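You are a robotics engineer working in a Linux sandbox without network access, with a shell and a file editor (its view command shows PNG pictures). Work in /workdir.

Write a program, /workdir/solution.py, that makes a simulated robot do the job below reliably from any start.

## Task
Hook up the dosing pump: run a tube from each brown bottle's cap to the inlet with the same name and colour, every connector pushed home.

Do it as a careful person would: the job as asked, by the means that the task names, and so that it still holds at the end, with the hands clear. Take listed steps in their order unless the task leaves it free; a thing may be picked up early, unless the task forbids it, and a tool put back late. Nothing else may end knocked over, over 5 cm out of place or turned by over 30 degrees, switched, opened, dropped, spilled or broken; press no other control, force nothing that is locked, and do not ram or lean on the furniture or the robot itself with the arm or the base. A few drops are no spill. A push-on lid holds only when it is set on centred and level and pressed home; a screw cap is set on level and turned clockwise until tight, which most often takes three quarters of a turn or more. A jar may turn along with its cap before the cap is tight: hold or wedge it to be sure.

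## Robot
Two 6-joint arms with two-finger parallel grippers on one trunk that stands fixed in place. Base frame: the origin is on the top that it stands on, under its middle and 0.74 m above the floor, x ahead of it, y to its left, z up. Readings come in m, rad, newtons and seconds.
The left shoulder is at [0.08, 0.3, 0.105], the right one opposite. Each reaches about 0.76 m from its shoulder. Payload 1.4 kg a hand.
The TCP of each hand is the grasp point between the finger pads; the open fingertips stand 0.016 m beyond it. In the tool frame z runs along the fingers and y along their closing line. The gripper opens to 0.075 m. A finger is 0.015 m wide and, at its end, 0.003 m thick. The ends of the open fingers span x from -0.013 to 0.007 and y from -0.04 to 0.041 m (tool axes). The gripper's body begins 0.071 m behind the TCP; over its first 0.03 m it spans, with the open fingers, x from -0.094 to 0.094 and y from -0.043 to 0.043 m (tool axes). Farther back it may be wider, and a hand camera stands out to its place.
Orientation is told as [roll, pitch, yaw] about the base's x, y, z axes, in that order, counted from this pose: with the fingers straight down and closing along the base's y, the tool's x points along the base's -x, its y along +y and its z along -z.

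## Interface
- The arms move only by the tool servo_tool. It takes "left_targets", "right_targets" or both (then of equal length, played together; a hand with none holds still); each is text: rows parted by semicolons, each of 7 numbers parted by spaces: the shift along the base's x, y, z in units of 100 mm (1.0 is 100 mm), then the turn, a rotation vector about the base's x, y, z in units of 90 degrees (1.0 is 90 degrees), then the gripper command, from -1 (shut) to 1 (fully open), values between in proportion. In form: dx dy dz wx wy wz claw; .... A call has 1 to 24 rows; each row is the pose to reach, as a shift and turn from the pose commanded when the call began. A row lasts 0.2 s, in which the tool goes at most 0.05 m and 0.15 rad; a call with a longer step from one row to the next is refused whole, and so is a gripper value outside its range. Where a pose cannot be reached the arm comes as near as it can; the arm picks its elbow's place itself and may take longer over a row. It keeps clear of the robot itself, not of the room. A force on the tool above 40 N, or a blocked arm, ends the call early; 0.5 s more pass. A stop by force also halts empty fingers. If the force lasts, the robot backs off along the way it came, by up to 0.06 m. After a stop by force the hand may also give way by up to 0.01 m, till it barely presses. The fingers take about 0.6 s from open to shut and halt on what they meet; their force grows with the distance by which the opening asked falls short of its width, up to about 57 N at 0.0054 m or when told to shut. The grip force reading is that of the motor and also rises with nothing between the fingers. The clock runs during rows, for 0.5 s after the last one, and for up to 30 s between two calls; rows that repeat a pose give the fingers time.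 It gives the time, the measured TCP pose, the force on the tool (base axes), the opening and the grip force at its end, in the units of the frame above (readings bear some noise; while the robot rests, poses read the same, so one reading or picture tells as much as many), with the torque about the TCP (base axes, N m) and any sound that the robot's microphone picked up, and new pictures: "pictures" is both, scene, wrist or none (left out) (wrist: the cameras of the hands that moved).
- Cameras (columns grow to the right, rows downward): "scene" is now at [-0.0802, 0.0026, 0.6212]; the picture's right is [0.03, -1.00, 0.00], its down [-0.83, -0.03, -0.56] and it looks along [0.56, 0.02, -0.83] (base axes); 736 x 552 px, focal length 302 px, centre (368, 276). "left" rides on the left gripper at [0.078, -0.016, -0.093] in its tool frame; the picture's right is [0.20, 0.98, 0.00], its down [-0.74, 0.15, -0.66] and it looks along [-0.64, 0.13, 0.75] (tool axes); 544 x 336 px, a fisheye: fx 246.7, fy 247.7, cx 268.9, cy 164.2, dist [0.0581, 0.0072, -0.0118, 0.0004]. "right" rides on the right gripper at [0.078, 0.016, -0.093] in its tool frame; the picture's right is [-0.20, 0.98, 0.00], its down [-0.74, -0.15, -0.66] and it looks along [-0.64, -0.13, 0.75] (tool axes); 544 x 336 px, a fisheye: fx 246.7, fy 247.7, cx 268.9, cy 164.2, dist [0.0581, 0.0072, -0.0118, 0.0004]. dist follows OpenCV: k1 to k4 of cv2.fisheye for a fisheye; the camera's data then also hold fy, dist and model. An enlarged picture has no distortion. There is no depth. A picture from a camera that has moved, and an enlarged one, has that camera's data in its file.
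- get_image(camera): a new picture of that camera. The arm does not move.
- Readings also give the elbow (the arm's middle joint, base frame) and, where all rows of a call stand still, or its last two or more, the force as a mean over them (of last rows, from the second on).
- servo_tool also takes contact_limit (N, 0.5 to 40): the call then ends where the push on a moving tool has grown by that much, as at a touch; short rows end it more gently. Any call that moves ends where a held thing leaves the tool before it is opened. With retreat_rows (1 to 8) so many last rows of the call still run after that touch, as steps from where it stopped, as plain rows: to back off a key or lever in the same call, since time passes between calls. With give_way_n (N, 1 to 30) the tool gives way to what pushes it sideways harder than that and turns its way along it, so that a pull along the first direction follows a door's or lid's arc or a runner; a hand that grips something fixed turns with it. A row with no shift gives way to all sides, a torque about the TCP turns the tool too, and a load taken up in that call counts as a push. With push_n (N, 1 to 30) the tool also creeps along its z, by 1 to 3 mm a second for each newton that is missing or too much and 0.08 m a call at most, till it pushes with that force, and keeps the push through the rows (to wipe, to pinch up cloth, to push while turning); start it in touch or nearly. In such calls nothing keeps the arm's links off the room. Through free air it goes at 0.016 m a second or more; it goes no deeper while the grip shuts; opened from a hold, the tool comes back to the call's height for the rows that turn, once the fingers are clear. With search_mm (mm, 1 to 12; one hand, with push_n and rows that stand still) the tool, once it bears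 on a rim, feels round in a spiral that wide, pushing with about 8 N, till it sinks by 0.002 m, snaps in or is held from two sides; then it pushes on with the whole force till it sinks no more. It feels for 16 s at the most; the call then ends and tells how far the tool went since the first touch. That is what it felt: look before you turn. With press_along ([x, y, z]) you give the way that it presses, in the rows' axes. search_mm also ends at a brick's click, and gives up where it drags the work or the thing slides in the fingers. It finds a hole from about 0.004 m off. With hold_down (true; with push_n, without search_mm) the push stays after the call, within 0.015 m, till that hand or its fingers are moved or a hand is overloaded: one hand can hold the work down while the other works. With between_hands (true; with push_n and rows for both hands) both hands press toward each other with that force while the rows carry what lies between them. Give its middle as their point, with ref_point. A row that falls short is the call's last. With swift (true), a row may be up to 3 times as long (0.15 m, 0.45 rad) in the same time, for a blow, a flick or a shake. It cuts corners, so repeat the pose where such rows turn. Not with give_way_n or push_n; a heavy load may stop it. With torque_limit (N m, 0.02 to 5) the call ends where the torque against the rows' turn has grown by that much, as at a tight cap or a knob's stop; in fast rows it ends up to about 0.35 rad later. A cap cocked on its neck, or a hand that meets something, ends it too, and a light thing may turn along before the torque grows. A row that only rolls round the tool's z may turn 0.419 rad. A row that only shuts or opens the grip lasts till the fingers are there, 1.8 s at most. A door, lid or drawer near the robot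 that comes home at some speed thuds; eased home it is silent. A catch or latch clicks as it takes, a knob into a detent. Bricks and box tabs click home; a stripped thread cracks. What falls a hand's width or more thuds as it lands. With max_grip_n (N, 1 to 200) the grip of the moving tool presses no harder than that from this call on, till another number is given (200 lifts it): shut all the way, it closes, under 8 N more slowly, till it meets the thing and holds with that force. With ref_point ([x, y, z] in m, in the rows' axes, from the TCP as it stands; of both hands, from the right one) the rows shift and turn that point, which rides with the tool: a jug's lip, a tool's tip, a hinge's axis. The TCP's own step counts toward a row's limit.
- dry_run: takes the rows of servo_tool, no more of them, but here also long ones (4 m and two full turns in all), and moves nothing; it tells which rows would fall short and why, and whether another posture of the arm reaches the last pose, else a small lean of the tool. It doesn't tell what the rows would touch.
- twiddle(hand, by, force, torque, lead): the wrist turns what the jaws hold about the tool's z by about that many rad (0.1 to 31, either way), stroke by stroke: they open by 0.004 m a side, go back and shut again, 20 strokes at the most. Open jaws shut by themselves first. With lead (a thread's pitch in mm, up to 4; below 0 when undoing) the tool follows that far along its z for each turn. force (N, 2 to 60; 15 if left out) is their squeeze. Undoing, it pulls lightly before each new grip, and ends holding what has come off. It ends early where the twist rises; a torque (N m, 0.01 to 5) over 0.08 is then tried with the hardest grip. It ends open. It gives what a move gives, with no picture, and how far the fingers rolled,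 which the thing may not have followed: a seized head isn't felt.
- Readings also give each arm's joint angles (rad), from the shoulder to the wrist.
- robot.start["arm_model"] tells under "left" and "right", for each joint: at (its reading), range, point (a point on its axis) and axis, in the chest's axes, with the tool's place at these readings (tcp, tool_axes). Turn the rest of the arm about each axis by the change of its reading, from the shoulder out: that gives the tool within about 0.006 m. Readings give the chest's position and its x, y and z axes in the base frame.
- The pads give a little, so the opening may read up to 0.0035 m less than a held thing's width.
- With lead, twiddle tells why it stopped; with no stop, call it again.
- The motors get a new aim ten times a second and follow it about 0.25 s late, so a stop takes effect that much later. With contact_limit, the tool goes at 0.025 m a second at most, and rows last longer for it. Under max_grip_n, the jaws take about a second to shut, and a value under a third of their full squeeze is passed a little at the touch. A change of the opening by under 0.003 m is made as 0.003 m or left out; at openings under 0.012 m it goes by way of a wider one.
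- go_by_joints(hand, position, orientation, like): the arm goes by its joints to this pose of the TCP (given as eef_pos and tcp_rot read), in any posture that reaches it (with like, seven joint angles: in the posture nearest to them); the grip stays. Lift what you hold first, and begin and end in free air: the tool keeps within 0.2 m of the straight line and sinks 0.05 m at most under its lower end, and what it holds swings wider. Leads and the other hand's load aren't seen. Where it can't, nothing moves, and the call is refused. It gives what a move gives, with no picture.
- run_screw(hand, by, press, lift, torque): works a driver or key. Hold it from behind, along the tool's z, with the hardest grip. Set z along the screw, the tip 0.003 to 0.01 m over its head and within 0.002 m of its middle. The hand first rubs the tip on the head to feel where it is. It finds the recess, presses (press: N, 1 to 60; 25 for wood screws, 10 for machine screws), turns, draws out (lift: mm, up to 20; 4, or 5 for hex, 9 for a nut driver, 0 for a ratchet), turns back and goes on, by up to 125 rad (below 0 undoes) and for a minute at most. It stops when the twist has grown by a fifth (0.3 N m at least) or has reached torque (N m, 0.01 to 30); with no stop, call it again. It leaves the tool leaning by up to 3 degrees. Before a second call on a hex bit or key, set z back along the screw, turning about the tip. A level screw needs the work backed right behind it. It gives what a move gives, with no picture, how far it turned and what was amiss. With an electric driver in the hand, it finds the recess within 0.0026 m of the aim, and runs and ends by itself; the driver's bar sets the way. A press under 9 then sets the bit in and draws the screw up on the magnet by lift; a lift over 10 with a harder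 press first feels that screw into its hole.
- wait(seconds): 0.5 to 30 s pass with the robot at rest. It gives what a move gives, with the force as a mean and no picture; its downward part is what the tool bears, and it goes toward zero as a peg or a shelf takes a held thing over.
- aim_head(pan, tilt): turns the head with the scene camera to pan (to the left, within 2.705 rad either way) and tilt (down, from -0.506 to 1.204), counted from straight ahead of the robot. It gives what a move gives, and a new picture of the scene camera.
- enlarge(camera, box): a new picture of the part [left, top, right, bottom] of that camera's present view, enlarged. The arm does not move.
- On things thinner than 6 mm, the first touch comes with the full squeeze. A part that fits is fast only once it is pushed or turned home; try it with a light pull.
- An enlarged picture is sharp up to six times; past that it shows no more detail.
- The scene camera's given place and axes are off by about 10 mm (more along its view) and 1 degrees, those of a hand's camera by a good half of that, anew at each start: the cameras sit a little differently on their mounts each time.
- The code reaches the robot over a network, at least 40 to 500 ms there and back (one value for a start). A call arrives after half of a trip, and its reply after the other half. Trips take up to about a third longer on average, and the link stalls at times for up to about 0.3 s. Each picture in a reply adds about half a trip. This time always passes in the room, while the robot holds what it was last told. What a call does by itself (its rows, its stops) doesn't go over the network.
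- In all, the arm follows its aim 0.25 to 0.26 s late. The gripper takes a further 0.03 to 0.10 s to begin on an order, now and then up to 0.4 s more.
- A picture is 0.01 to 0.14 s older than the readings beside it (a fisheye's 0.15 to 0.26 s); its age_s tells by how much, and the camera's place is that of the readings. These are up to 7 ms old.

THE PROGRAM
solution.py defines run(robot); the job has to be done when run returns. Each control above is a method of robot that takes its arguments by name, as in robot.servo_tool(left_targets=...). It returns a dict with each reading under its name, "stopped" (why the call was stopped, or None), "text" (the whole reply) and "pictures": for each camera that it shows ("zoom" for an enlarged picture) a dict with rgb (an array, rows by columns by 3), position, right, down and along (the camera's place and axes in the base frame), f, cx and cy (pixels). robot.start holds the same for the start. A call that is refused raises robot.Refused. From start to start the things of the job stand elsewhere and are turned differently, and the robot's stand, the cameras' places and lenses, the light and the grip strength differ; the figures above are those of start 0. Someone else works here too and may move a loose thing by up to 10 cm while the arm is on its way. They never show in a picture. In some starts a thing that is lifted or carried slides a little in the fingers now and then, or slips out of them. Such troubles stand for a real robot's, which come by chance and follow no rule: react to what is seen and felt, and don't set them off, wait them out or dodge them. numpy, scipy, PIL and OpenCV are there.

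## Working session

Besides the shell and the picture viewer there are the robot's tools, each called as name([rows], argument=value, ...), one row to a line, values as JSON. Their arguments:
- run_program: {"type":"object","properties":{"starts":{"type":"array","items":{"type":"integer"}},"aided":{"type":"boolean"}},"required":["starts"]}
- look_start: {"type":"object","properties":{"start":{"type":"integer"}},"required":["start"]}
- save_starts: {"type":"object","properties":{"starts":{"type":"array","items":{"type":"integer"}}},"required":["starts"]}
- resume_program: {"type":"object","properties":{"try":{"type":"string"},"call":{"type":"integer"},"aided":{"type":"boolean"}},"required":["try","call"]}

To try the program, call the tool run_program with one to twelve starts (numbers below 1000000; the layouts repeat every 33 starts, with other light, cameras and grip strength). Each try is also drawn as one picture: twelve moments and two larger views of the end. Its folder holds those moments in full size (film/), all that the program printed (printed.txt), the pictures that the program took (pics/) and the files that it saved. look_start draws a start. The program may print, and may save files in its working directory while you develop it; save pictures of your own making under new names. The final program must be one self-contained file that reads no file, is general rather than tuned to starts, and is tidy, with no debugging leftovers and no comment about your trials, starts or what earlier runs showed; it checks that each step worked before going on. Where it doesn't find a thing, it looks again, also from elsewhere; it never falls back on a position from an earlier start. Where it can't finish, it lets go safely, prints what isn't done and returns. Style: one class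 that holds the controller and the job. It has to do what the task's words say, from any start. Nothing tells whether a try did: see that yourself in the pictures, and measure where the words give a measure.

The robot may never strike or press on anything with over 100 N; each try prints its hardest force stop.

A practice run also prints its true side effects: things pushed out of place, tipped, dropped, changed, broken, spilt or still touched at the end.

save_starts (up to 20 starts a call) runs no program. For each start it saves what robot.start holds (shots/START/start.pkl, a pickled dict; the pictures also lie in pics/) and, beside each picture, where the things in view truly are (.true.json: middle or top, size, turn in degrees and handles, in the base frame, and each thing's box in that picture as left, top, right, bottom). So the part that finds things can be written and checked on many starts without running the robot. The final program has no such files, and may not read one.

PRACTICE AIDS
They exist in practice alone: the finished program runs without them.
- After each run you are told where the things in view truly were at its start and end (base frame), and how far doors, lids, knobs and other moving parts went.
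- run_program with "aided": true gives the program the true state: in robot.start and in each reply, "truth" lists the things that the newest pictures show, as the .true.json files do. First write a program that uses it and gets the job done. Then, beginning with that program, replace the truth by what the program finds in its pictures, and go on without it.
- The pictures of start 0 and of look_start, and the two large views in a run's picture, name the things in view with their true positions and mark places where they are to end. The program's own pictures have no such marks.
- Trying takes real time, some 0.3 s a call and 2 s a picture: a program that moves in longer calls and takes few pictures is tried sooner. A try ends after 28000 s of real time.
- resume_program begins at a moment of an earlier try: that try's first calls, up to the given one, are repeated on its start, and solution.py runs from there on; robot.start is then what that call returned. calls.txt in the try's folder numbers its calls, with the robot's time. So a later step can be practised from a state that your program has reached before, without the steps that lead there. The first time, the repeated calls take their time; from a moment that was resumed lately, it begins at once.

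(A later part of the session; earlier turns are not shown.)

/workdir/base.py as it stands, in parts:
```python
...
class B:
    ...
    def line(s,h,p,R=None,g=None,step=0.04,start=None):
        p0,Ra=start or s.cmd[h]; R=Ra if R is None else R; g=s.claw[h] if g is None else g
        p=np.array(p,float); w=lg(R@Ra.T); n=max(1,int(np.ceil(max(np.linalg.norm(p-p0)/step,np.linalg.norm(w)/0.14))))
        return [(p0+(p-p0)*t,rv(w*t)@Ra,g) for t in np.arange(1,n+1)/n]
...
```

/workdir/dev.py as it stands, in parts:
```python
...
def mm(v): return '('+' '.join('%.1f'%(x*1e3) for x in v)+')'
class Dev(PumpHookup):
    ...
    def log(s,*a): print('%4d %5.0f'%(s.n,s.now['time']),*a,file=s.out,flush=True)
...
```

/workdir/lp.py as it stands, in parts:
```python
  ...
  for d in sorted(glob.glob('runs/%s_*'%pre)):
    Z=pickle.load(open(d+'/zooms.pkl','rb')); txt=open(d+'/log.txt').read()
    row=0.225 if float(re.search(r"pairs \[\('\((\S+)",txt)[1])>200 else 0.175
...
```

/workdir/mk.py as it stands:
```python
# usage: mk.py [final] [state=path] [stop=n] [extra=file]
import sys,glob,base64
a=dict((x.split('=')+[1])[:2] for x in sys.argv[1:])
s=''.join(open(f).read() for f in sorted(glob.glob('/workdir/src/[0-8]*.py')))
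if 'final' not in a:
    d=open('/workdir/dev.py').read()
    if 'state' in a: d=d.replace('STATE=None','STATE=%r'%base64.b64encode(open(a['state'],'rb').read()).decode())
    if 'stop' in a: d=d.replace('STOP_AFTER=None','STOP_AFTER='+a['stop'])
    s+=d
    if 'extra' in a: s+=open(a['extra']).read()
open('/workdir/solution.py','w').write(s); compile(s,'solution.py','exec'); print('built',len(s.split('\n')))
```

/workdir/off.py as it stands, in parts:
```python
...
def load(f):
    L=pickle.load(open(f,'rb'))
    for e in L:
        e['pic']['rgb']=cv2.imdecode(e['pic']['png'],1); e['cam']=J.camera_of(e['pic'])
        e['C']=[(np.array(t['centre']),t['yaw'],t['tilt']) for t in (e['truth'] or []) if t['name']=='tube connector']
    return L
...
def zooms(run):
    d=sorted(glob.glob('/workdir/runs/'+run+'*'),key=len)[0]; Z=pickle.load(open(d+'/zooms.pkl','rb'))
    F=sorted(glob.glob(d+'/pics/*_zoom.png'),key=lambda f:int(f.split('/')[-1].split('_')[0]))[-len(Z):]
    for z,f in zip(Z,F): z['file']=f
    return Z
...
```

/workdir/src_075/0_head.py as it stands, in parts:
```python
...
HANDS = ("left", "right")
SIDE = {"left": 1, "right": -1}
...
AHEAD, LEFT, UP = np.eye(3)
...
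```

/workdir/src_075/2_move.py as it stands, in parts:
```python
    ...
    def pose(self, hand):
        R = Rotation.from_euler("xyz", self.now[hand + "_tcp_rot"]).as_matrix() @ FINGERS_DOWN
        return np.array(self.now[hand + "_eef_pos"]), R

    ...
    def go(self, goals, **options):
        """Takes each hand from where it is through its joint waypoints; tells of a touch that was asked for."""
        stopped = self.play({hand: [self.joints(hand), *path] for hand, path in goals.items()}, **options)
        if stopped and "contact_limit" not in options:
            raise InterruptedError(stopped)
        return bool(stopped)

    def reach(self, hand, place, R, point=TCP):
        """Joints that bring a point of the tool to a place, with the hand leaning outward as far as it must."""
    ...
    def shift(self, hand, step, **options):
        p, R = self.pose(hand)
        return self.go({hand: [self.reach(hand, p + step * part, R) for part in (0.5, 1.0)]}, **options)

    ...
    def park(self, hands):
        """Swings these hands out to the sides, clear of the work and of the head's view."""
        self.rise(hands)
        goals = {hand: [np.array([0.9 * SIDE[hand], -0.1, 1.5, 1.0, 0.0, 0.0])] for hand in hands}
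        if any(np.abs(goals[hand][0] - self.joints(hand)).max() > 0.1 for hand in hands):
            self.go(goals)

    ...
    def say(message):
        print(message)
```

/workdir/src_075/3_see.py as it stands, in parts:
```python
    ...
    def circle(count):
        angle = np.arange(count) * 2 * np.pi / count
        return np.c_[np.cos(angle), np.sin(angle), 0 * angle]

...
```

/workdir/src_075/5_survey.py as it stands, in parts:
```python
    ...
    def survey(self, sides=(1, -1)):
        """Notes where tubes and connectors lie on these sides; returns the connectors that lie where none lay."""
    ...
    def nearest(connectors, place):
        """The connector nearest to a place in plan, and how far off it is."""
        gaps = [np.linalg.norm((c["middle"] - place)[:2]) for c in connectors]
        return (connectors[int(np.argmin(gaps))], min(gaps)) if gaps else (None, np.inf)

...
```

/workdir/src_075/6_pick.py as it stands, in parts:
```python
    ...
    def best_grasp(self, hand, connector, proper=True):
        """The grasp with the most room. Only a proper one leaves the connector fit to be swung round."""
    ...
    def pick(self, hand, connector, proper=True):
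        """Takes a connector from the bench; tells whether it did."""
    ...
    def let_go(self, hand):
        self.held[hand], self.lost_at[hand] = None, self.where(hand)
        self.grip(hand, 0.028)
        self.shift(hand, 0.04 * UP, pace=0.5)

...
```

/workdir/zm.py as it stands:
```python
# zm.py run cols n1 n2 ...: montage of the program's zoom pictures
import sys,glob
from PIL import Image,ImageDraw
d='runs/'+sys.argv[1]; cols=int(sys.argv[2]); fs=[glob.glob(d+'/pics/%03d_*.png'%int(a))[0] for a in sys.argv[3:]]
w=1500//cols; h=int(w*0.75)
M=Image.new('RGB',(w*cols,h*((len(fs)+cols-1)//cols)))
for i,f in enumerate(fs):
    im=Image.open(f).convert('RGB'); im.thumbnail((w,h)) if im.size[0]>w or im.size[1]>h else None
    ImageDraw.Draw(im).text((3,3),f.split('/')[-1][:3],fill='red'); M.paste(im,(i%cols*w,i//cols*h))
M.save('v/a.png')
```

View /workdir/v/a.png

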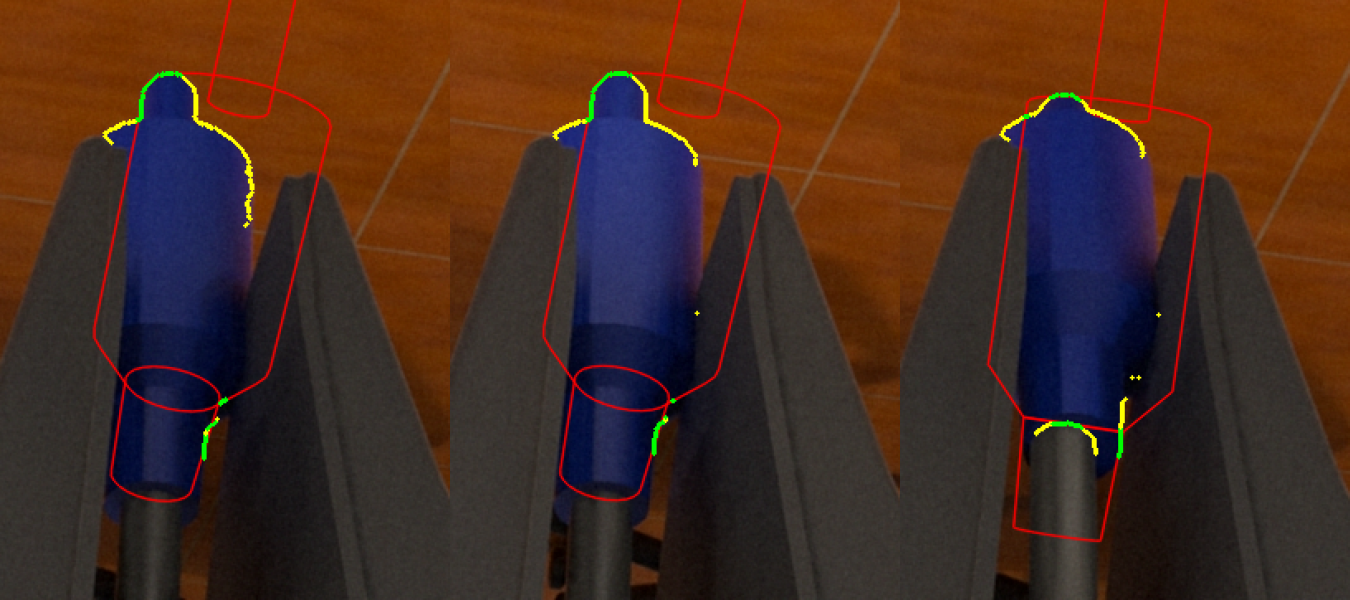

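```bash
cd /workdir; cat > zn.py <<'E'
# zn.py run cols n1 n2 ...: montage of zoom pictures by call number (dev builds)
import sys,glob,pickle,os
d='runs/'+sys.argv[1]
Z=[z['n'] for z in pickle.load(open(d+'/zooms.pkl','rb'))]
fs=sorted(int(f.split('/')[-1].split('_')[0]) for f in glob.glob(d+'/pics/*_zoom.png'))
os.system('python3 zm.py %s %s %s'%(sys.argv[1],sys.argv[2],' '.join(str(fs[Z.index(int(a))]) for a in sys.argv[3:])))
E
python3 zn.py 076_start131 3 262 284 291 305 311 317
```

```text
(no output)
```

View /workdir/v/a.png

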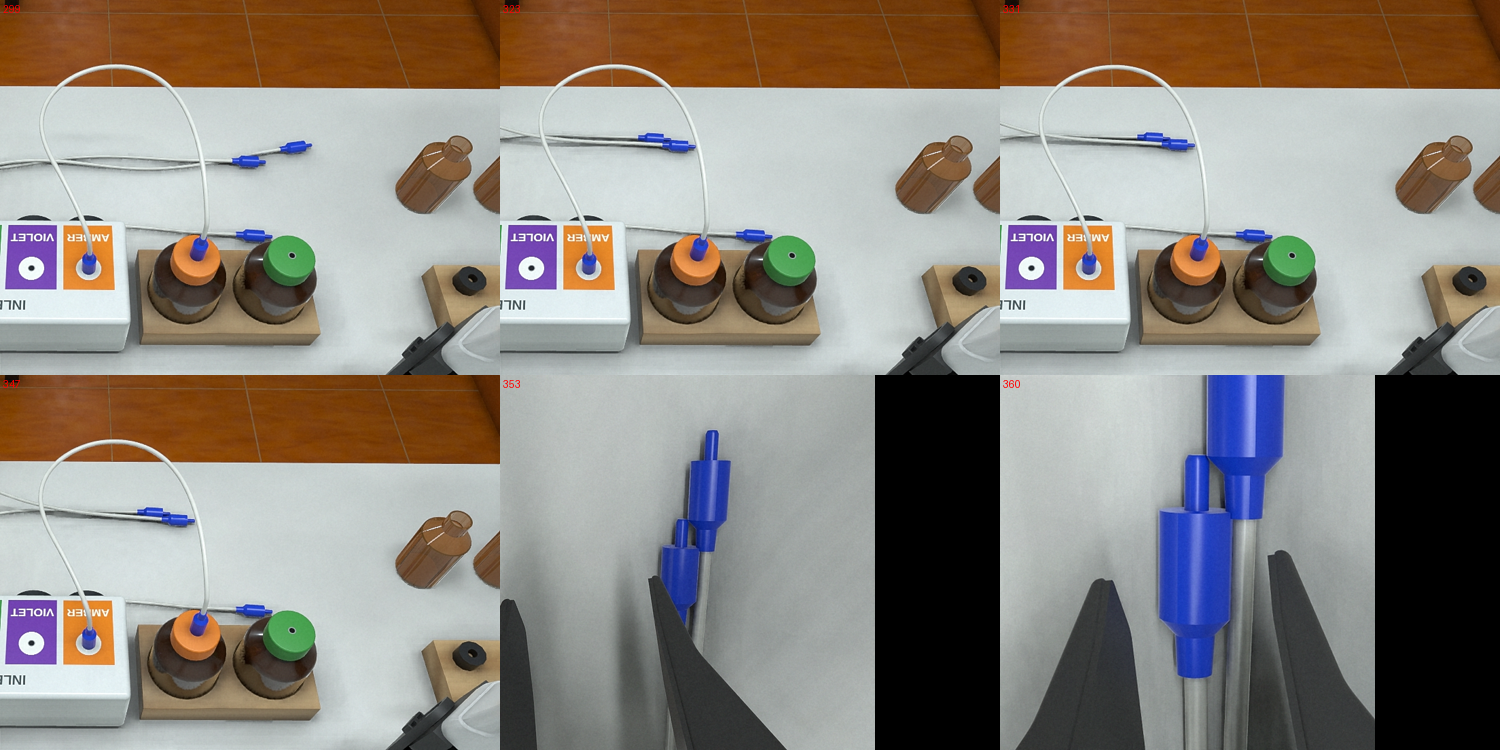

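```bash
cd /workdir; grep -n "survey\|pick\|lay_out\|SAY\|thud\|edge\|->" runs/076_start128/log.txt | cut -c1-300 | head -40; python3 - <<'E'
import pickle
Z=pickle.load(open('/workdir/runs/076_start128/zooms.pkl','rb'))
print([z['n'] for i,z in enumerate(Z) if z['h']=='scene'])
E
grep -h "\-> True" runs/07[2356]_start*/log.txt runs/06[5-9]_start*/log.txt runs/07[01]_start*/log.txt | awk '{print $NF}' | sort | uniq -c | tr '\n' ' '
```

```text
1:   7     5 survey *(354.2 325.5)83/0.9/r45 *(363.3 261.0)93/1.0/r15 *(409.6 336.1)75/0.9/r48 *(464.3 280.2)88/0.9/r64 *(300.1 -176.2)-97/1.0/r16 *(324.1 -157.1)-106/1.0/r15 *(367.4 -243.9)-95/1.0/r81 *(454.8 -226.1)-91/1.0/r79
8:  36    51 edge left 0.2776 bias (-28.7 -16.5 0.1) lens (3.5 3.9 -0.5)
15:  67   100 edge right 0.2742 bias (-29.8 -10.7 0.7) lens (-3.8 4.8 10.0)
20:  74   105 survey (354.2 325.5)83/0.9/r43 (363.3 261.0)93/1.0/r15 (408.2 336.2)73/0.9/r47 (464.3 280.2)88/0.9/r66 (300.1 -176.2)-97/1.0/r16 (324.1 -157.2)-107/0.9/r15 (367.4 -243.9)-95/1.0/r81 (454.8 -226.1)-91/1.0/r80
21:  74   105 pick right (300.1 -176.2 6.1) True score 0.0120 open 0.020 roll 0.00 room 15.9
23:  89   129   -> True w 0.0105
25:  96   153 lay_out right (412.0 120.0)
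26:  97   153 survey (363.2 260.9)92/1.0/r17 *(384.7 115.5)88/1.0/r8 (408.1 336.2)73/0.9/r66 (464.3 280.2)88/0.9/r66 (324.1 -157.2)-107/0.9/r20 (367.4 -243.9)-95/1.0/r81 (454.8 -226.1)-91/1.0/r80
27: 103   176 lay_out right (431.2 120.0)
28: 104   176 survey (363.3 260.9)92/1.0/r17 (408.2 336.2)74/0.9/r66 *(415.3 116.7)83/1.0/r37 (464.3 280.2)88/0.9/r66 (324.1 -157.2)-107/0.9/r20 (367.4 -243.9)-95/1.0/r81 (454.8 -226.1)-91/1.0/r80
29: 104   176 pick left (415.3 116.7 6.2) True score 0.0120 open 0.020 roll 0.00 room 37.2
31: 122   201   -> True w 0.0108
95: 274   410 survey (363.3 261.0)92/1.0/r17 (408.2 336.2)73/0.9/r66 (464.3 280.2)88/0.9/r66 (322.7 -163.2)-109/0.6/r43 (367.4 -243.8)-95/1.0/r79 (454.8 -226.1)-91/1.0/r79
96: 274   410 pick left (363.3 261.0 6.1) True score 0.0120 open 0.020 roll 0.00 room 16.6
98: 289   434   -> True w 0.0105
100: 292   445    TXT heard: thud, thud
101: 296   459 lay_out left (412.0 -120.0)
102: 297   459 survey *(430.9 -128.3)-84/1.0/r18 (454.8 -226.2)-91/1.0/r83 (408.2 336.2)73/0.9/r66 (464.3 280.2)88/0.9/r66
103: 297   459 pick right (430.9 -128.3 6.2) True score 0.0120 open 0.020 roll 0.00 room 18.4
105: 317   487   -> True w 0.0108
171: 450   672 survey (464.5 280.3)88/1.0/r59 (454.8 -226.2)-91/1.0/r99
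172: 466   709 SAY search ['(464.5 280.3)', '(454.8 -226.2)', '(453.5 256.0)']
173: 466   709 pick right (454.8 -226.2 6.1) True score 0.0120 open 0.020 roll 0.00 room 99.0
175: 481   730   -> True w 0.0105
177: 488   754 lay_out right (382.0 120.0)
178: 489   754 survey *(381.4 114.4)84/1.0/r46
179: 489   754 pick left (381.4 114.4 6.2) True score 0.0120 open 0.020 roll 0.00 room 45.8
181: 504   776   -> True w 0.0105
273: 672  1009 survey 
274: 688  1046 SAY search []
275: 688  1046 SAY giving up: no end of the tube is within reach
276: 688  1046 SAY not done: 1 of the four tubes are not hooked up
[4, 5, 6, 7, 70, 71, 72, 73, 74, 97, 104, 175, 270, 271, 272, 273, 274, 297, 370, 446, 447, 448, 449, 450, 489, 557, 668, 669, 670, 671, 672]
      1 0.0098       1 0.01      25 0.0101      45 0.0102      74 0.0103     122 0.0104      93 0.0105      35 0.0106       2 0.0107      12 0.0108       7 0.0109       2 0.011       3 0.0111       1 0.0115 
```

```bash
cd /workdir; cat sp.py | head -30; python3 sp.py 076 2>&1 | cut -c1-330 | head -40
```

```text
# sp.py NNN...: how far spare tubes moved between the picks of first ends
import pickle,glob,re,sys,numpy as np
rows=[]
for pre in sys.argv[1:]:
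  for d in sorted(glob.glob('runs/%s_*'%pre)):
    Z=pickle.load(open(d+'/zooms.pkl','rb')); L=open(d+'/log.txt').read().splitlines()
    S=[z for z in Z if z['caller']==['survey']]
    two=[(b['n'],a['truth']+b['truth']) for a,b in zip(S,S[1:]) if b['n']==a['n']+1][1:]
    row=0.225 if 'pairs' in open(d+'/log.txt').read() and float(re.search(r"pairs \[\('\((\S+)",open(d+'/log.txt').read())[1])>200 else 0.175
    st=[]
    for n,T in two:
        tubes={tuple(t['centre']):t for t in T if t['name']=='feed tube' and t['centre'][2]<0.02}
        C=np.array(sorted({tuple(t['centre']) for t in T if t['name']=='tube connector' and t['centre'][2]<0.03}))
        p=next((l for l in L if int(l.split()[0])>=n and ' pick ' in l),None)
        if p: m=re.search(r'pick (\w)\w+ \((\S+) (\S+)',p); st.append((n,list(tubes.values()),C,m[1],np.array([float(m[2]),float(m[3])])/1e3))
    out=[]
    for (n,tubes,C,h,p),(n2,t2,C2,_,_) in zip(st,st[1:]):
        if not len(C2) or not tubes: continue
        ends=[]
        for t in tubes:
            c=np.array(t['corners'])[:,:2]; c=c[np.argsort(c[:,1])]; ends.append((c[:2].mean(0),c[2:].mean(0),t['centre'][2],t['top_z']))
        k=int(np.argmin([min(np.linalg.norm(e[0]-p),np.linalg.norm(e[1]-p)) for e in ends]))
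        cross=''
        for j,e in enumerate(ends):
            if j==k: continue
            a=ends[k]; lo,hi=max(a[0][1],e[0][1]),min(a[1][1],e[1][1]); f=lambda t,y:np.interp(y,[t[0][1],t[1][1]],[t[0][0],t[1][0]])
            if (f(a,lo)-f(e,lo))*(f(a,hi)-f(e,hi))<0: cross+='U' if e[3]>a[3] else 'O' if e[3]<a[3] else '?'
        mv=max(np.linalg.norm(C[:,:2]-c[:2],axis=1).min() for c in C2)
        out.append('%d%s%.0f%s:%.0f'%(5-len(tubes),h,(p[0]-row)*100,cross,mv*100)); rows.append((5-len(tubes),h,cross,mv))
    print(d[5:].replace('_start','/'),' '.join(out),end=' | ')
076/104 1l10:0 2l16:1 3r17:0 | 076/125 1r9:1 2l10:5 3l21:0 | 076/126 1l10:0 2l15:0 3r21:0 | 076/127 1l6:0 2r6?:0 3r11:0 | 076/128 1r13:0 2l19?:31 | 076/129 1l10?:0 2l6:0 3l17?:0 | 076/130 1l10:0 2l13:0 3l17:0 | 076/131 1r7??:1 2l9?:25 4l26:8 4r7:0 | 076/132 1r10?:0 2l10:0 3l14:0 | 076/133 1l6:0 2l11?:0 3l18:0 | 076/137 1l9:0 2l1
'' 27 2 1 0
'U' 0 0 0 0
'O' 1 1 1 0
'?' 8 2 2 2
```

```bash
cd /workdir; python3 sp.py 073 071 070 069 068 067 2>&1 | tr '|' '\n' | grep -E "\?|U|O|:[3-9]|:[0-9][0-9]" | cut -c1-100 | head -60; ls shots | head -50 | tr '\n' ' '; python3 - <<'E'
import json,glob
f=glob.glob('/workdir/shots/*/pics/*scene.true.json')[0]
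print([t for t in json.load(open(f)) if 'tube' in t['name']][:3])
E
```

```text
 073/111 1r14:0 2l18O:7 3l23:0 
 073/112 1r14??:4 1r14??:0 2l12:0 3r20:0 
 073/113 1r10U?:1 2l18?:0 3r20:0 
 073/114 1r6O:0 2l13:0 3l18:0 
 073/115 1r7:0 2l11:0 3r15:0 4r21:11 
 073/116 1l9??:0 2l17:0 3r20:0 
 073/117 1r9:1 2l11:0 3r16?:0 
 073/120 1r10:0 2r12:0 3r14?:0 
 071/80 1r10U?:1 2l18?:0 3l19:1 
 071/81 1r6O:0 2l13:0 3l18:0 
 071/83 1r9?:1 2l12?:0 3r20:0 
 071/84 1r7:1 2l9:0 3r15?:0 
 071/87 1r9:0 2r12:0 3r13?:0 
 071/89 1l6?:0 2r11:0 3l14U:1 
 071/92 1r10:0 2l9:4 3r14:0 
 069/66 1r10?:0 2l9:0 3l13:0 
 069/67 1l8:0 2l14?:0 3r14:0 
 069/68 1r8?:3 2r15:0 3l15:0 
 069/69 1r12?:0 2l15:0 3r21:0 
 069/70 1r6OOO:0 2r13:0 3l17:0 
 069/71 1l8:0 2r13:5 3l14:0 
 069/73 1l13?:0 2r5:0 3r14:0 
 069/74 1r11?:0 2l10:0 3r16:0 
 069/78 1r14:0 2l16O:9 3l20:0 
 069/79 1l12?:0 2r14?:0 3l16:0 
 067/56 1l10?:0 
'U' 3 0 0 0
'O' 5 2 2 0
'?' 23 2 0 0
0 1 10 11 12 13 14 15 16 17 18 19 2 20 21 22 23 24 25 26 27 28 29 3 30 31 32 4 5 6 7 8 9 Traceback (most recent call last):
  File "<stdin>", line 3, in <module>
TypeError: string indices must be integers, not 'str'
```

```bash
cd /workdir; python3 - <<'E'
import json,glob,numpy as np
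import matplotlib; matplotlib.use('Agg'); import matplotlib.pyplot as plt
f=glob.glob('/workdir/shots/29/pics/*scene.true.json')[0]
J=json.load(open(f)); print(type(J), list(J)[:5])
T=J['things'] if 'things' in J else list(J.values())[0]
print([t for t in T if 'tube' in t['name']][:2])
E
```

```text
Traceback (most recent call last):
  File "<stdin>", line 2, in <module>
ModuleNotFoundError: No module named 'matplotlib'
```

```bash
cd /workdir; python3 - <<'E'
import json,glob,numpy as np,cv2
f=glob.glob('/workdir/shots/29/pics/*scene.true.json')[0]
J=json.load(open(f)); print(type(J), list(J)[:5])
T=[v for v in J.values() if isinstance(v,list)][0]
print([t for t in T if 'tube' in t['name']][:2])
im=np.full((9*175,4*400,3),255,np.uint8)
for n in range(33):
    seen=set()
    for f in glob.glob('/workdir/shots/%d/pics/*.true.json'%n):
        T=[v for v in json.load(open(f)).values() if isinstance(v,list)][0]
        P=lambda p:(int(n%4*400+210-(p[1]-0.03)*560),int(n//4*175+10+(0.51-p[0])*560))
        for t in T:
            if t['name']=='feed tube':
                c=np.array(t['corners'])[:,:2]; c=c[np.argsort(c[:,1])]
                cv2.line(im,P(c[:2].mean(0)),P(c[2:].mean(0)),(0,0,255) if t['top_z']>0.0105 else (0,0,0),1)
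                cv2.putText(im,'%.0f'%(t['top_z']*1e3),P(c[2:].mean(0)+[0,0.04]),0,0.35,(0,120,0))
            if t['name']=='tube connector': cv2.circle(im,P(t['centre']),3,(255,0,0),-1)
    cv2.putText(im,str(n),(n%4*400+5,n//4*175+20),0,0.6,(0,0,0),2)
cv2.imwrite('v/a.png',im)
E
```

```text
<class 'dict'> ['time_s', 'things']
[{'name': 'feed tube', 'centre': [0.423, 0.02, 0.003], 'corners': [[0.424, 0.25, 0.006], [0.423, -0.21, 0.006], [0.423, -0.21, 0.006], [0.424, 0.25, 0.006]], 'top_z': 0.006, 'box': [253, 233, 446, 242]}, {'name': 'tube connector', 'centre': [0.423, -0.227, 0.006], 'size': [0.012, 0.012, 0.036], 'yaw': 0.0, 'tilt': 90, 'foot_top_z': [-0.002, 0.014], 'box': [445, 230, 461, 236]}]
```

View /workdir/v/a.png

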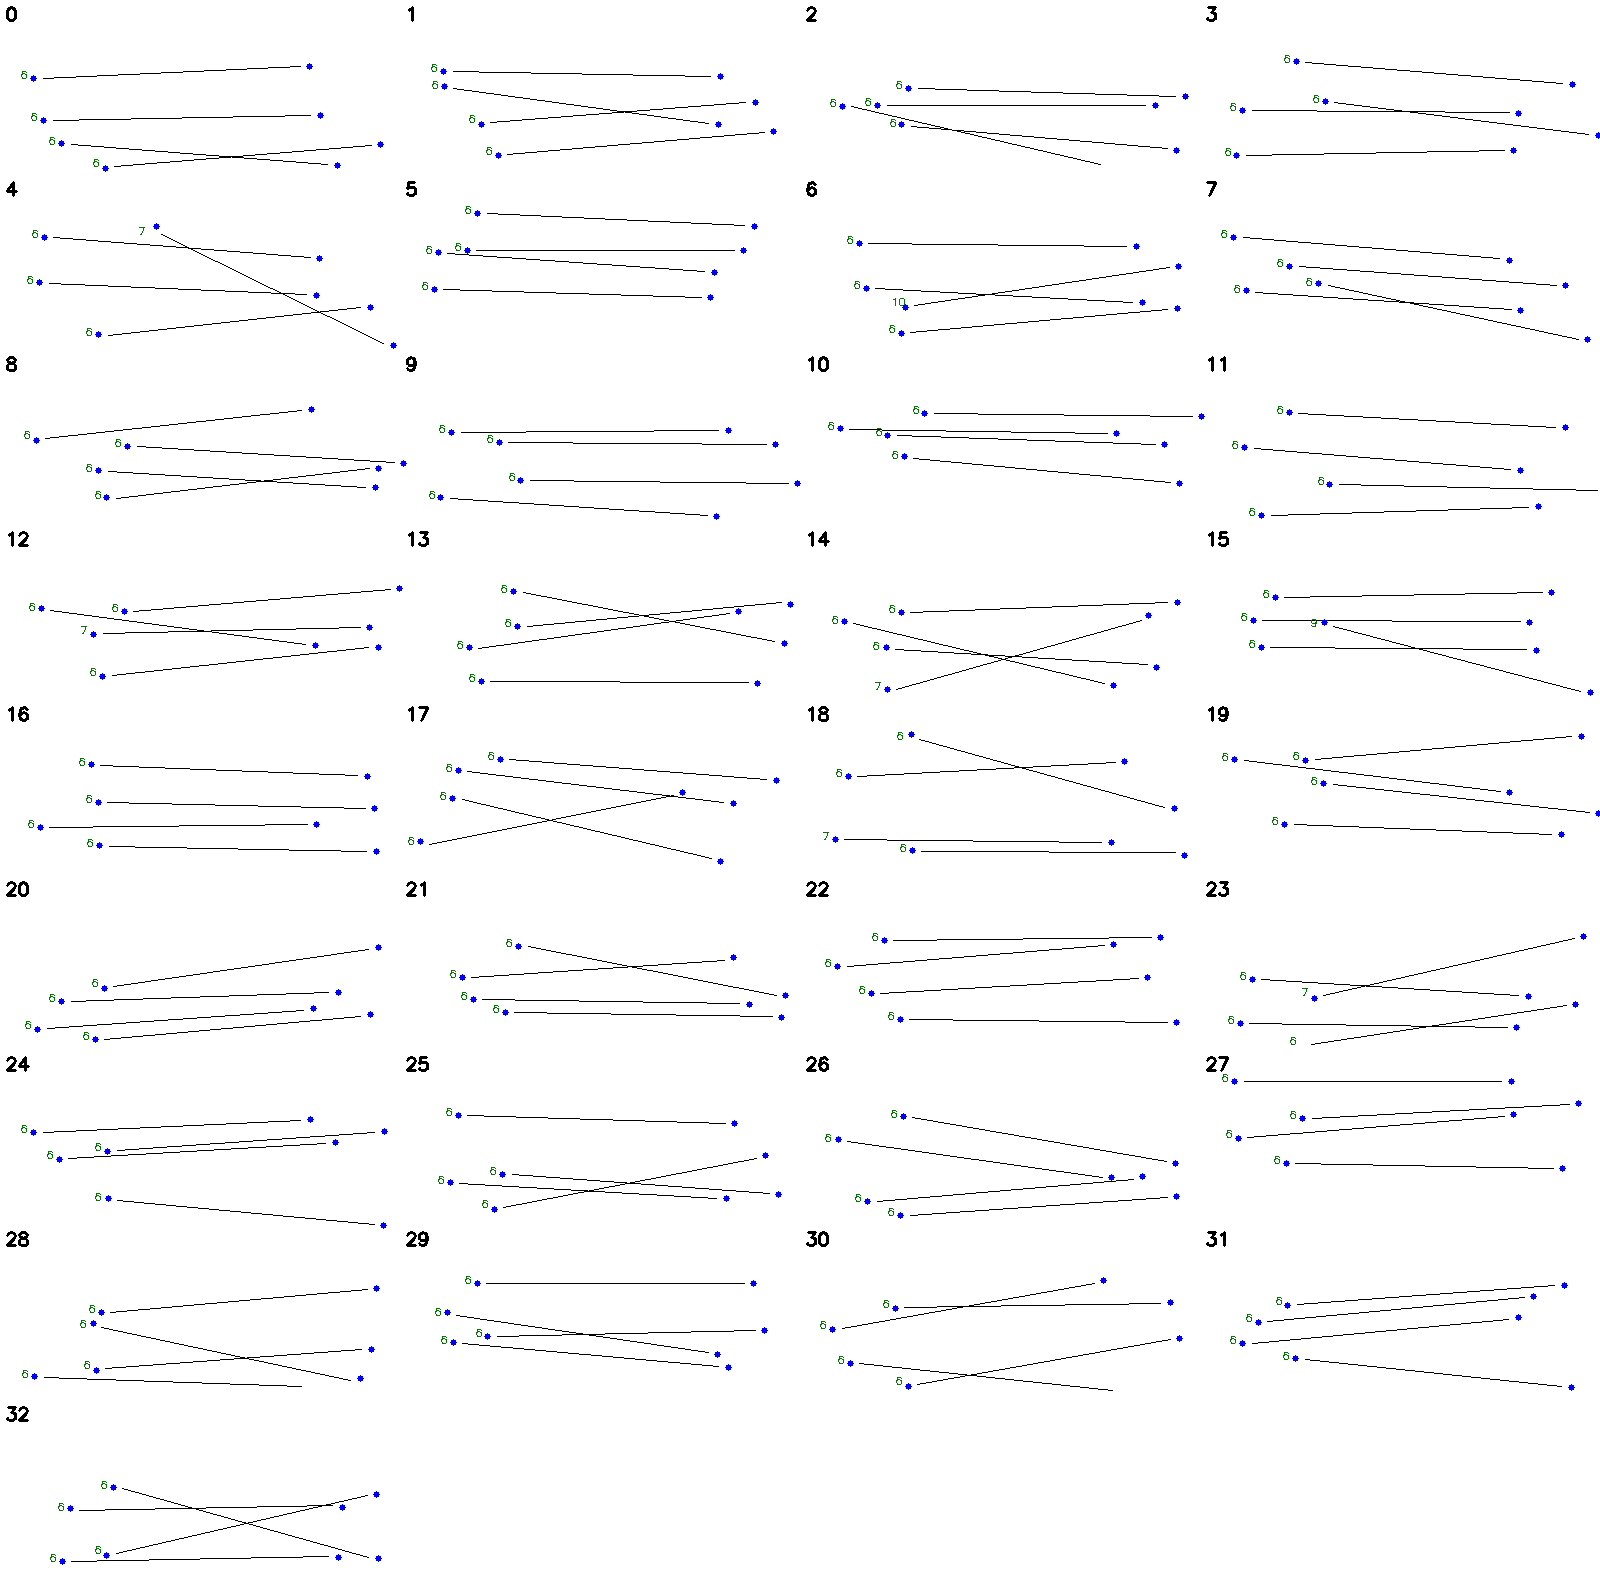

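```bash
cd /workdir; cat > x_probe.py <<'E'

def work(s):
    todo=sorted([c for c in s.lying if c['middle'][1]>s.middle],key=lambda c:c['middle'][0])
    for c0 in todo:
        s.park(HANDS); s.survey()
        c,g=s.nearest(s.lying,c0['middle']); hand='left'
        if g>0.05 or not s.best_grasp(hand,c): s.log('SAY skip',mm(c0['middle'])); continue
        before=list(s.lying)
        try:
            if not s.pick(hand,c): continue
            before=[b for b in before if b is not c]
            s.log('SAY probe',mm(c['middle'][:2]),'others',' '.join(mm(b['middle'][:2]) for b in before))
            p,R=s.pose(hand)
            path=[s.reach(hand,p-SIDE[hand]*a*LEFT+u*UP,R) for a,u in ((0,0),(0.02,0.08),(0.06,0.16),(0.12,0.24))]
            def look(tag):
                s.lying=list(before); new=s.survey()
                s.log('SAY  ',tag,[int(min(99,1e3*s.nearest(s.lying,b['middle'])[1])) for b in before],'new',[mm(n['middle'][:2]) for n in new])
            for k in (1,2,3):
                s.go({hand:[path[k]]},pace=0.6,rest=2); look(k)
            s.go({hand:path[2::-1]},pace=0.6); s.shift(hand,-0.045*UP,pace=0.4); s.let_go(hand); s.park(HANDS); look('back')
        except InterruptedError as e: s.say(str(e))
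Dev.work=work
E
python3 mk.py extra=x_probe.py
```

```text
built 1634
```

run_program(starts=[128,131,111,113,112,25], aided=true)

```text
start 128: the program ran to its end; ended at 319 s after 208 calls; force stops 0; side effects: none; picture: runs/077_start128/film.png
truly, at the start (base frame, m): feed tube middle [0.423, 0.02, 0.003]; tube connector middle [0.423, -0.227, 0.006], turned 0.0 degrees; tube connector middle [0.424, 0.267, 0.006], turned 180.0 degrees; feed tube middle [0.338, 0.001, 0.003]; tube connector middle [0.339, -0.246, 0.006], turned -4.0 degrees; tube connector middle [0.328, 0.248, 0.006], turned -176.0 degrees; feed tube middle [0.337, 0.078, 0.004]; tube connector middle [0.296, -0.162, 0.006], turned -17.0 degrees; tube connector middle [0.371, 0.321, 0.006], turned 167.0 degrees; feed tube middle [0.298, 0.064, 0.003]; tube connector middle [0.273, -0.181, 0.006], turned -6.0 degrees; tube connector middle [0.318, 0.31, 0.006], turned 175.0 degrees; catch bottle middle [0.3, -0.383, 0.046], turned 90.0 degrees; catch bottle middle [0.3, -0.467, 0.046], turned 90.0 degrees; marine feed bottle middle [0.175, 0.295, 0.055], turned 90.0 degrees; violet feed bottle middle [0.175, 0.215, 0.055], turned 90.0 degrees
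truly, at the end (base frame, m): feed tube middle [0.42, 0.018, 0.003]; tube connector middle [0.422, -0.228, 0.006], turned 2.0 degrees; tube connector middle [0.421, 0.265, 0.006], turned -179.0 degrees; feed tube middle [0.346, 0.017, 0.004]; tube connector middle [0.337, -0.229, 0.006], turned -1.0 degrees; tube connector middle [0.335, 0.254, 0.006], turned -138.0 degrees; feed tube middle [0.347, 0.088, 0.005]; tube connector middle [0.322, -0.157, 0.006], turned 165.0 degrees; tube connector middle [0.384, 0.332, 0.006], turned 168.0 degrees; feed tube middle [0.291, 0.066, 0.003]; tube connector middle [0.273, -0.18, 0.006], turned -5.0 degrees; tube connector middle [0.314, 0.311, 0.006], turned 173.0 degrees; scent card middle [0.275, 0.525, 0.033], turned 90.0 degrees; yellow divider middle [0.305, 0.525, 0.03], turned 90.0 degrees; yellow divider middle [0.335, 0.525, 0.03], turned 90.0 degrees; black divider middle [0.365, 0.525, 0.03], turned 90.0 degrees
not done: 4 of the four tubes are not hooked up

start 131: the program ran to its end; ended at 249 s after 176 calls; force stops 0; side effects: none; picture: runs/077_start131/film.png
truly, at the start (base frame, m): feed tube middle [0.306, -0.033, 0.003]; tube connector middle [0.244, -0.27, 0.006], turned -10.0 degrees; tube connector middle [0.372, 0.203, 0.006], turned 170.0 degrees; feed tube middle [0.309, -0.026, 0.004]; tube connector middle [0.36, -0.268, 0.006], turned 11.0 degrees; tube connector middle [0.25, 0.214, 0.006], turned -167.0 degrees; feed tube middle [0.334, 0.037, 0.004]; tube connector middle [0.336, -0.206, 0.006], turned -9.0 degrees; tube connector middle [0.334, 0.28, 0.006], turned 168.0 degrees; feed tube middle [0.248, 0.048, 0.003]; tube connector middle [0.247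, -0.199, 0.006], turned -4.0 degrees; tube connector middle [0.24, 0.294, 0.006], turned -178.0 degrees; catch bottle middle [0.3, -0.383, 0.046], turned 90.0 degrees; catch bottle middle [0.3, -0.467, 0.046], turned 90.0 degrees; marine feed bottle middle [0.175, 0.295, 0.055], turned 90.0 degrees; violet feed bottle middle [0.175, 0.215, 0.055], turned 90.0 degrees
truly, at the end (base frame, m): feed tube middle [0.363, -0.01, 0.003]; tube connector middle [0.253, -0.22, 0.006], turned -33.0 degrees; tube connector middle [0.358, 0.215, 0.006], turned -150.0 degrees; feed tube middle [0.314, -0.025, 0.004]; tube connector middle [0.36, -0.266, 0.006], turned 15.0 degrees; tube connector middle [0.3, 0.221, 0.006], turned 179.0 degrees; feed tube middle [0.315, 0.04, 0.008]; tube connector middle [0.335, -0.205, 0.007], turned 18.0 degrees; tube connector middle [0.329, 0.286, 0.006], turned 173.0 degrees; feed tube middle [0.264, 0.051, 0.003]; tube connector middle [0.242, -0.193, 0.006], turned -10.0 degrees; tube connector middle [0.238, 0.293, 0.007], turned -154.0 degrees; scent card middle [0.275, 0.525, 0.033], turned 90.0 degrees; yellow divider middle [0.305, 0.525, 0.03], turned 90.0 degrees; yellow divider middle [0.335, 0.525, 0.03], turned 90.0 degrees; catch bottle middle [0.3, -0.467, 0.046], turned 90.0 degrees
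not done: 4 of the four tubes are not hooked up

start 111: the program ran to its end; ended at 242 s after 171 calls; force stops 0; side effects: none; picture: runs/077_start111/film.png
truly, at the start (base frame, m): feed tube middle [0.393, -0.063, 0.003]; tube connector middle [0.414, -0.309, 0.006], turned 5.0 degrees; tube connector middle [0.373, 0.183, 0.006], turned -175.0 degrees; feed tube middle [0.338, -0.008, 0.004]; tube connector middle [0.345, -0.255, 0.006], turned 0.0 degrees; tube connector middle [0.336, 0.238, 0.006], turned -178.0 degrees; feed tube middle [0.342, 0.087, 0.003]; tube connector middle [0.313, -0.158, 0.006], turned -5.0 degrees; tube connector middle [0.378, 0.331, 0.006], turned 173.0 degrees; feed tube middle [0.285, -0.024, 0.003]; tube connector middle [0.31, -0.27, 0.006], turned 6.0 degrees; tube connector middle [0.258, 0.222, 0.006], turned -174.0 degrees; catch bottle middle [0.3, -0.383, 0.046], turned 90.0 degrees; catch bottle middle [0.3, -0.467, 0.046], turned 90.0 degrees; marine feed bottle middle [0.175, 0.295, 0.055], turned 90.0 degrees; violet feed bottle middle [0.175, 0.215, 0.055], turned 90.0 degrees
truly, at the end (base frame, m): feed tube middle [0.384, -0.066, 0.003]; tube connector middle [0.413, -0.31, 0.006], turned 11.0 degrees; tube connector middle [0.372, 0.181, 0.006], turned -173.0 degrees; feed tube middle [0.322, -0.001, 0.004]; tube connector middle [0.331, -0.248, 0.006], turned 1.0 degrees; tube connector middle [0.321, 0.245, 0.006], turned -172.0 degrees; feed tube middle [0.34, 0.094, 0.003]; tube connector middle [0.311, -0.151, 0.007], turned 160.0 degrees; tube connector middle [0.362, 0.339, 0.006], turned -4.0 degrees; feed tube middle [0.285, -0.024, 0.003]; tube connector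 middle [0.31, -0.27, 0.006], turned 6.0 degrees; tube connector middle [0.258, 0.222, 0.006], turned -174.0 degrees; scent card middle [0.275, 0.525, 0.033], turned 90.0 degrees; yellow divider middle [0.305, 0.525, 0.03], turned 90.0 degrees; yellow divider middle [0.335, 0.525, 0.03], turned 90.0 degrees; catch bottle middle [0.3, -0.467, 0.046], turned 90.0 degrees
the connector is not where it was seen
not done: 4 of the four tubes are not hooked up

start 113: the program ran to its end; ended at 232 s after 171 calls; force stops 0; side effects: none; picture: runs/077_start113/film.png
truly, at the start (base frame, m): feed tube middle [0.38, -0.023, 0.003]; tube connector middle [0.39, -0.269, 0.006], turned 2.0 degrees; tube connector middle [0.371, 0.224, 0.006], turned -178.0 degrees; feed tube middle [0.274, 0.007, 0.004]; tube connector middle [0.366, -0.218, 0.006], turned 32.0 degrees; tube connector middle [0.235, 0.249, 0.006], turned 179.0 degrees; feed tube middle [0.292, 0.009, 0.004]; tube connector middle [0.273, -0.232, 0.006], turned -17.0 degrees; tube connector middle [0.309, 0.251, 0.006], turned 164.0 degrees; feed tube middle [0.303, 0.084, 0.003]; tube connector middle [0.242, -0.155, 0.006], turned -10.0 degrees; tube connector middle [0.355, 0.326, 0.006], turned 169.0 degrees; catch bottle middle [0.3, -0.383, 0.046], turned 90.0 degrees; catch bottle middle [0.3, -0.467, 0.046], turned 90.0 degrees; marine feed bottle middle [0.175, 0.295, 0.055], turned 90.0 degrees; violet feed bottle middle [0.175, 0.215, 0.055], turned 90.0 degrees
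truly, at the end (base frame, m): feed tube middle [0.374, -0.025, 0.003]; tube connector middle [0.389, -0.27, 0.006], turned 7.0 degrees; tube connector middle [0.372, 0.222, 0.006], turned -177.0 degrees; feed tube middle [0.27, 0.007, 0.004]; tube connector middle [0.362, -0.216, 0.006], turned 35.0 degrees; tube connector middle [0.235, 0.249, 0.006], turned 180.0 degrees; feed tube middle [0.293, 0.022, 0.007]; tube connector middle [0.285, -0.222, 0.006], turned -11.0 degrees; tube connector middle [0.303, 0.266, 0.006], turned 179.0 degrees; feed tube middle [0.322, 0.088, 0.003]; tube connector middle [0.24, -0.137, 0.006], turned -34.0 degrees; tube connector middle [0.358, 0.33, 0.006], turned 173.0 degrees; scent card middle [0.275, 0.525, 0.033], turned 90.0 degrees; yellow divider middle [0.305, 0.525, 0.03], turned 90.0 degrees; catch bottle middle [0.3, -0.467, 0.046], turned 90.0 degrees; yellow divider middle [0.335, 0.525, 0.03], turned 90.0 degrees
not done: 4 of the four tubes are not hooked up

start 112: the program ran to its end; ended at 246 s after 173 calls; force stops 0; side effects: none; picture: runs/077_start112/film.png
truly, at the start (base frame, m): feed tube middle [0.358, -0.039, 0.003]; tube connector middle [0.317, -0.281, 0.006], turned -8.0 degrees; tube connector middle [0.41, 0.202, 0.006], turned 170.0 degrees; feed tube middle [0.377, -0.049, 0.003]; tube connector middle [0.386, -0.293, 0.006], turned -15.0 degrees; tube connector middle [0.347, 0.195, 0.006], turned 177.0 degrees; feed tube middle [0.321, 0.039, 0.004]; tube connector middle [0.374, -0.2, 0.006], turned 12.0 degrees; tube connector middle [0.309, 0.281, 0.006], turned 175.0 degrees; feed tube middle [0.247, 0.013, 0.003]; tube connector middle [0.245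, -0.234, 0.006], turned 0.0 degrees; tube connector middle [0.248, 0.26, 0.006], turned 180.0 degrees; catch bottle middle [0.3, -0.383, 0.046], turned 90.0 degrees; catch bottle middle [0.3, -0.467, 0.046], turned 90.0 degrees; marine feed bottle middle [0.175, 0.295, 0.055], turned 90.0 degrees; violet feed bottle middle [0.175, 0.215, 0.055], turned 90.0 degrees
truly, at the end (base frame, m): feed tube middle [0.391, -0.039, 0.004]; tube connector middle [0.319, -0.275, 0.006], turned -16.0 degrees; tube connector middle [0.447, 0.2, 0.013], turned 177.0 degrees; feed tube middle [0.32, -0.01, 0.003]; tube connector middle [0.4, -0.234, 0.006], turned 19.0 degrees; tube connector middle [0.353, 0.204, 0.006], turned 166.0 degrees; feed tube middle [0.294, 0.026, 0.003]; tube connector middle [0.349, -0.213, 0.006], turned 21.0 degrees; tube connector middle [0.297, 0.269, 0.006], turned 172.0 degrees; feed tube middle [0.247, 0.013, 0.003]; tube connector middle [0.245, -0.234, 0.006], turned 0.0 degrees; tube connector middle [0.248, 0.26, 0.006], turned 180.0 degrees; scent card middle [0.275, 0.525, 0.033], turned 90.0 degrees; catch bottle middle [0.3, -0.467, 0.046], turned 90.0 degrees; yellow divider middle [0.305, 0.525, 0.03], turned 90.0 degrees; yellow divider middle [0.335, 0.525, 0.03], turned 90.0 degrees
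not done: 4 of the four tubes are not hooked up

start 25: the program ran to its end; ended at 374 s after 213 calls; force stops 0; side effects: none; picture: runs/077_start25/film.png
truly, at the start (base frame, m): feed tube middle [0.403, 0.054, 0.003]; tube connector middle [0.396, -0.193, 0.006], turned -2.0 degrees; tube connector middle [0.411, 0.301, 0.006], turned 178.0 degrees; feed tube middle [0.287, -0.006, 0.003]; tube connector middle [0.339, -0.247, 0.006], turned 14.0 degrees; tube connector middle [0.243, 0.237, 0.006], turned -169.0 degrees; feed tube middle [0.291, -0.025, 0.004]; tube connector middle [0.269, -0.271, 0.006], turned -4.0 degrees; tube connector middle [0.306, 0.222, 0.006], turned 179.0 degrees; feed tube middle [0.272, 0.069, 0.004]; tube connector middle [0.263, -0.178, 0.006], turned -1.0 degrees; tube connector middle [0.291, 0.315, 0.006], turned 177.0 degrees; catch bottle middle [0.3, -0.383, 0.046], turned 90.0 degrees; catch bottle middle [0.3, -0.467, 0.046], turned 90.0 degrees; marine feed bottle middle [0.175, 0.295, 0.055], turned 90.0 degrees; violet feed bottle middle [0.175, 0.215, 0.055], turned 90.0 degrees
truly, at the end (base frame, m): feed tube middle [0.404, 0.056, 0.003]; tube connector middle [0.396, -0.19, 0.006], turned -1.0 degrees; tube connector middle [0.408, 0.303, 0.006], turned -178.0 degrees; feed tube middle [0.274, 0.052, 0.003]; tube connector middle [0.316, -0.186, 0.006], turned 20.0 degrees; tube connector middle [0.233, 0.286, 0.006], turned -134.0 degrees; feed tube middle [0.292, -0.025, 0.004]; tube connector middle [0.267, -0.271, 0.006], turned -5.0 degrees; tube connector middle [0.309, 0.221, 0.006], turned -179.0 degrees; feed tube middle [0.284, 0.067, 0.004]; tube connector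 middle [0.267, -0.179, 0.006], turned -3.0 degrees; tube connector middle [0.29, 0.314, 0.006], turned -179.0 degrees; scent card middle [0.275, 0.525, 0.033], turned 90.0 degrees; yellow divider middle [0.305, 0.525, 0.03], turned 90.0 degrees; yellow divider middle [0.335, 0.525, 0.03], turned 90.0 degrees; black divider middle [0.365, 0.525, 0.03], turned 90.0 degrees
not done: 4 of the four tubes are not hooked up
```

```bash
cd /workdir; for s in 128 131 111 113 112 25; do echo == $s; grep "SAY\|thud" runs/077_start$s/log.txt | grep -v "not done" | cut -c16- | sed -e 's/\.[0-9]//g; s/, /,/g' | awk '/probe|skip|not/{printf "\n%s\n",$0; next}{sub(/new.*/,"n" gsub(/\(/,"("));printf "%s",$0}' | cut -c1-200; echo; done
```

```text
== 128

probe (354 325) others (363 260) (408 336) (464 280) (300 -176) (324 -156) (367 -243) (454 -226)
  1 [0,0,78,14,0,0,0] n1  2 [0,0,0,14,0,0,0] n1  3 [0,0,0,14,0,0,0] n1  back [0,0,0,0,0,0,0] n1
probe (363 260) others (349 326) (408 336) (464 280) (300 -175) (324 -156) (367 -243) (454 -226)
  1 [0,9,38,0,13,15,0] n3  2 [0,12,0,0,28,31,0] n3  3 [0,24,0,0,30,53,0] n3  back [0,18,0,0,21,8,0] n4
probe (426 339) others (349 326) (368 261) (464 280) (300 -175) (345 -160) (370 -236) (454 -226)
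  1 [0,2,0,0,12,3,0] n1  2 [0,2,0,0,14,3,0] n1  3 [0,4,0,0,25,11,0] n2  back [0,6,0,0,9,11,0] n3
probe (464 280) others (349 326) (371 267) (423 348) (300 -175) (352 -152) (365 -226) (454 -226)
  1 [0,0,0,0,0,0,8] n1  2 [0,0,0,0,0,0,12] n1  3 [0,0,0,0,0,0,15] n1  back [0,0,0,0,0,0,1] n1

== 131

probe (244 302) others (255 219) (340 287) (378 208) (245 -270) (249 -198) (340 -205) (363 -268)
  1 [51,7,13,0,16,0,0] n3  2 [51,0,0,0,26,0,0] n2  3 [51,0,0,0,30,0,0] n2  back [51,0,0,0,7,0,0] n2
skip (255 219 6)

probe (340 287) others (244 301) (306 227) (378 208) (245 -270) (245 -192) (340 -206) (363 -268)
  1 [0,0,0,0,0,6,0] n0  2 [0,0,0,0,0,6,0] n0  3 [0,0,0,0,0,6,0] n0  back [0,0,0,0,0,1,0] n1
probe (378 208) others (244 301) (305 227) (335 293) (245 -270) (245 -192) (341 -204) (363 -268)
  1 [0,0,0,78,0,0,0] n0  2 [0,0,0,78,0,1,0] n0  3 [0,0,0,65,0,2,1] n1  back [0,0,0,52,0,2,1] n2

== 111

the connector is not where it was seen

probe (350 264) others (266 245) (388 205) (395 364) (317 -269) (321 -152) (354 -253) (425 -311)
  1 [0,0,2,0,6,16,0] n1  2 [0,0,4,0,15,31,0] n2  3 [0,0,8,0,21,40,0] n3  back [0,0,14,0,6,16,0] n3
probe (388 205) others (266 245) (335 271) (382 371) (317 -269) (324 -147) (338 -247) (425 -311)
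  1 [0,0,0,0,0,0,7] n0  2 [0,0,0,0,0,0,15] n1  3 [0,0,0,0,0,0,29] n1  back [0,0,0,0,0,0,1] n1
probe (382 371) others (266 245) (335 271) (387 202) (317 -269) (324 -147) (338 -247) (425 -311)
  1 [0,1,9,0,19,0,0] n2  2 [0,1,0,0,20,0,0] n1  3 [0,1,0,0,22,0,0] n1  back [0,2,0,0,4,0,0] n1

== 113

probe (305 257) others (349 331) (367 231) (277 -223) (370 -209) (395 -260)
  1 [0,0,6,0,0] n0  2 [0,0,6,0,0] n0  3 [0,0,35,3,0] n1  back [0,0,14,4,0] n2
probe (349 331) others (299 271) (367 231) (288 -213) (366 -207) (395 -260)
  1 [0,0,0,0,0] n0  2 [0,0,0,0,0] n0  3 [0,0,0,0,0] n1  back [0,0,0,0,0] n1
probe (367 231) others (299 271) (353 336) (289 -213) (366 -207) (395 -260)
  1 [0,0,0,0,6] n0  2 [0,0,0,0,17] n1  3 [0,0,0,0,23] n1  back [0,0,0,0,1] n1

== 112

probe (298 273) others (336 189) (397 195) (310 -276) (364 -196) (377 -286)
  1 [0,61,0,2,0] n0  2 [0,0,0,9,0] n1  3 [0,0,0,15,0] n1  back [0,0,0,4,0] n1
probe (336 188) others (295 279) (397 195) (310 -276) (359 -196) (377 -286)
  1 [0,0,0,0,18] n1  2 [0,1,0,0,51] n1  3 [1,2,2,96,67] n0  back [19,7,9,5,58] n4
probe (396 188) others (287 261) (341 193) (309 -286) (363 -199) (386 -228)
  1 [0,0,6,0,1] n0  2 [0,1,13,0,2] n1  3 [0,2,41,4,3] n1  back [0,4,15,24,4] n3

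== 25

probe (260 244) others (309 334) (325 238) (434 321) (279 -170) (286 -264) (358 -241) (416 -185)
  1 [0,0,99,1,0,20,0] n1  2 [0,0,0,3,0,41,0] n1  3 [0,0,0,5,0,70,0] n1  back [0,0,0,3,0,66,0] n1
probe (309 334) others (325 238) (434 321) (282 -169) (285 -264) (336 -177) (416 -185)
  1 [0,99,13,0,1,0] n1  2 [0,0,13,0,1,0] n1  3 [0,0,12,0,1,0] n1  back [0,0,1,0,2,0] n1
probe (325 238) others (308 333) (434 321) (283 -171) (285 -264) (334 -178) (416 -185)
  1 [0,0,0,7,0,0] n1  2 [0,0,0,11,0,0] n1  3 [0,0,0,14,0,0] n1  back [0,0,0,2,0,0] n1
probe (434 321) others (308 333) (327 237) (283 -264) (283 -171) (334 -178) (416 -185)
  1 [0,0,0,0,0,10] n1  2 [0,0,0,0,0,11] n1  3 [0,0,0,0,0,11] n1  back [0,0,0,0,0,2] n1
```

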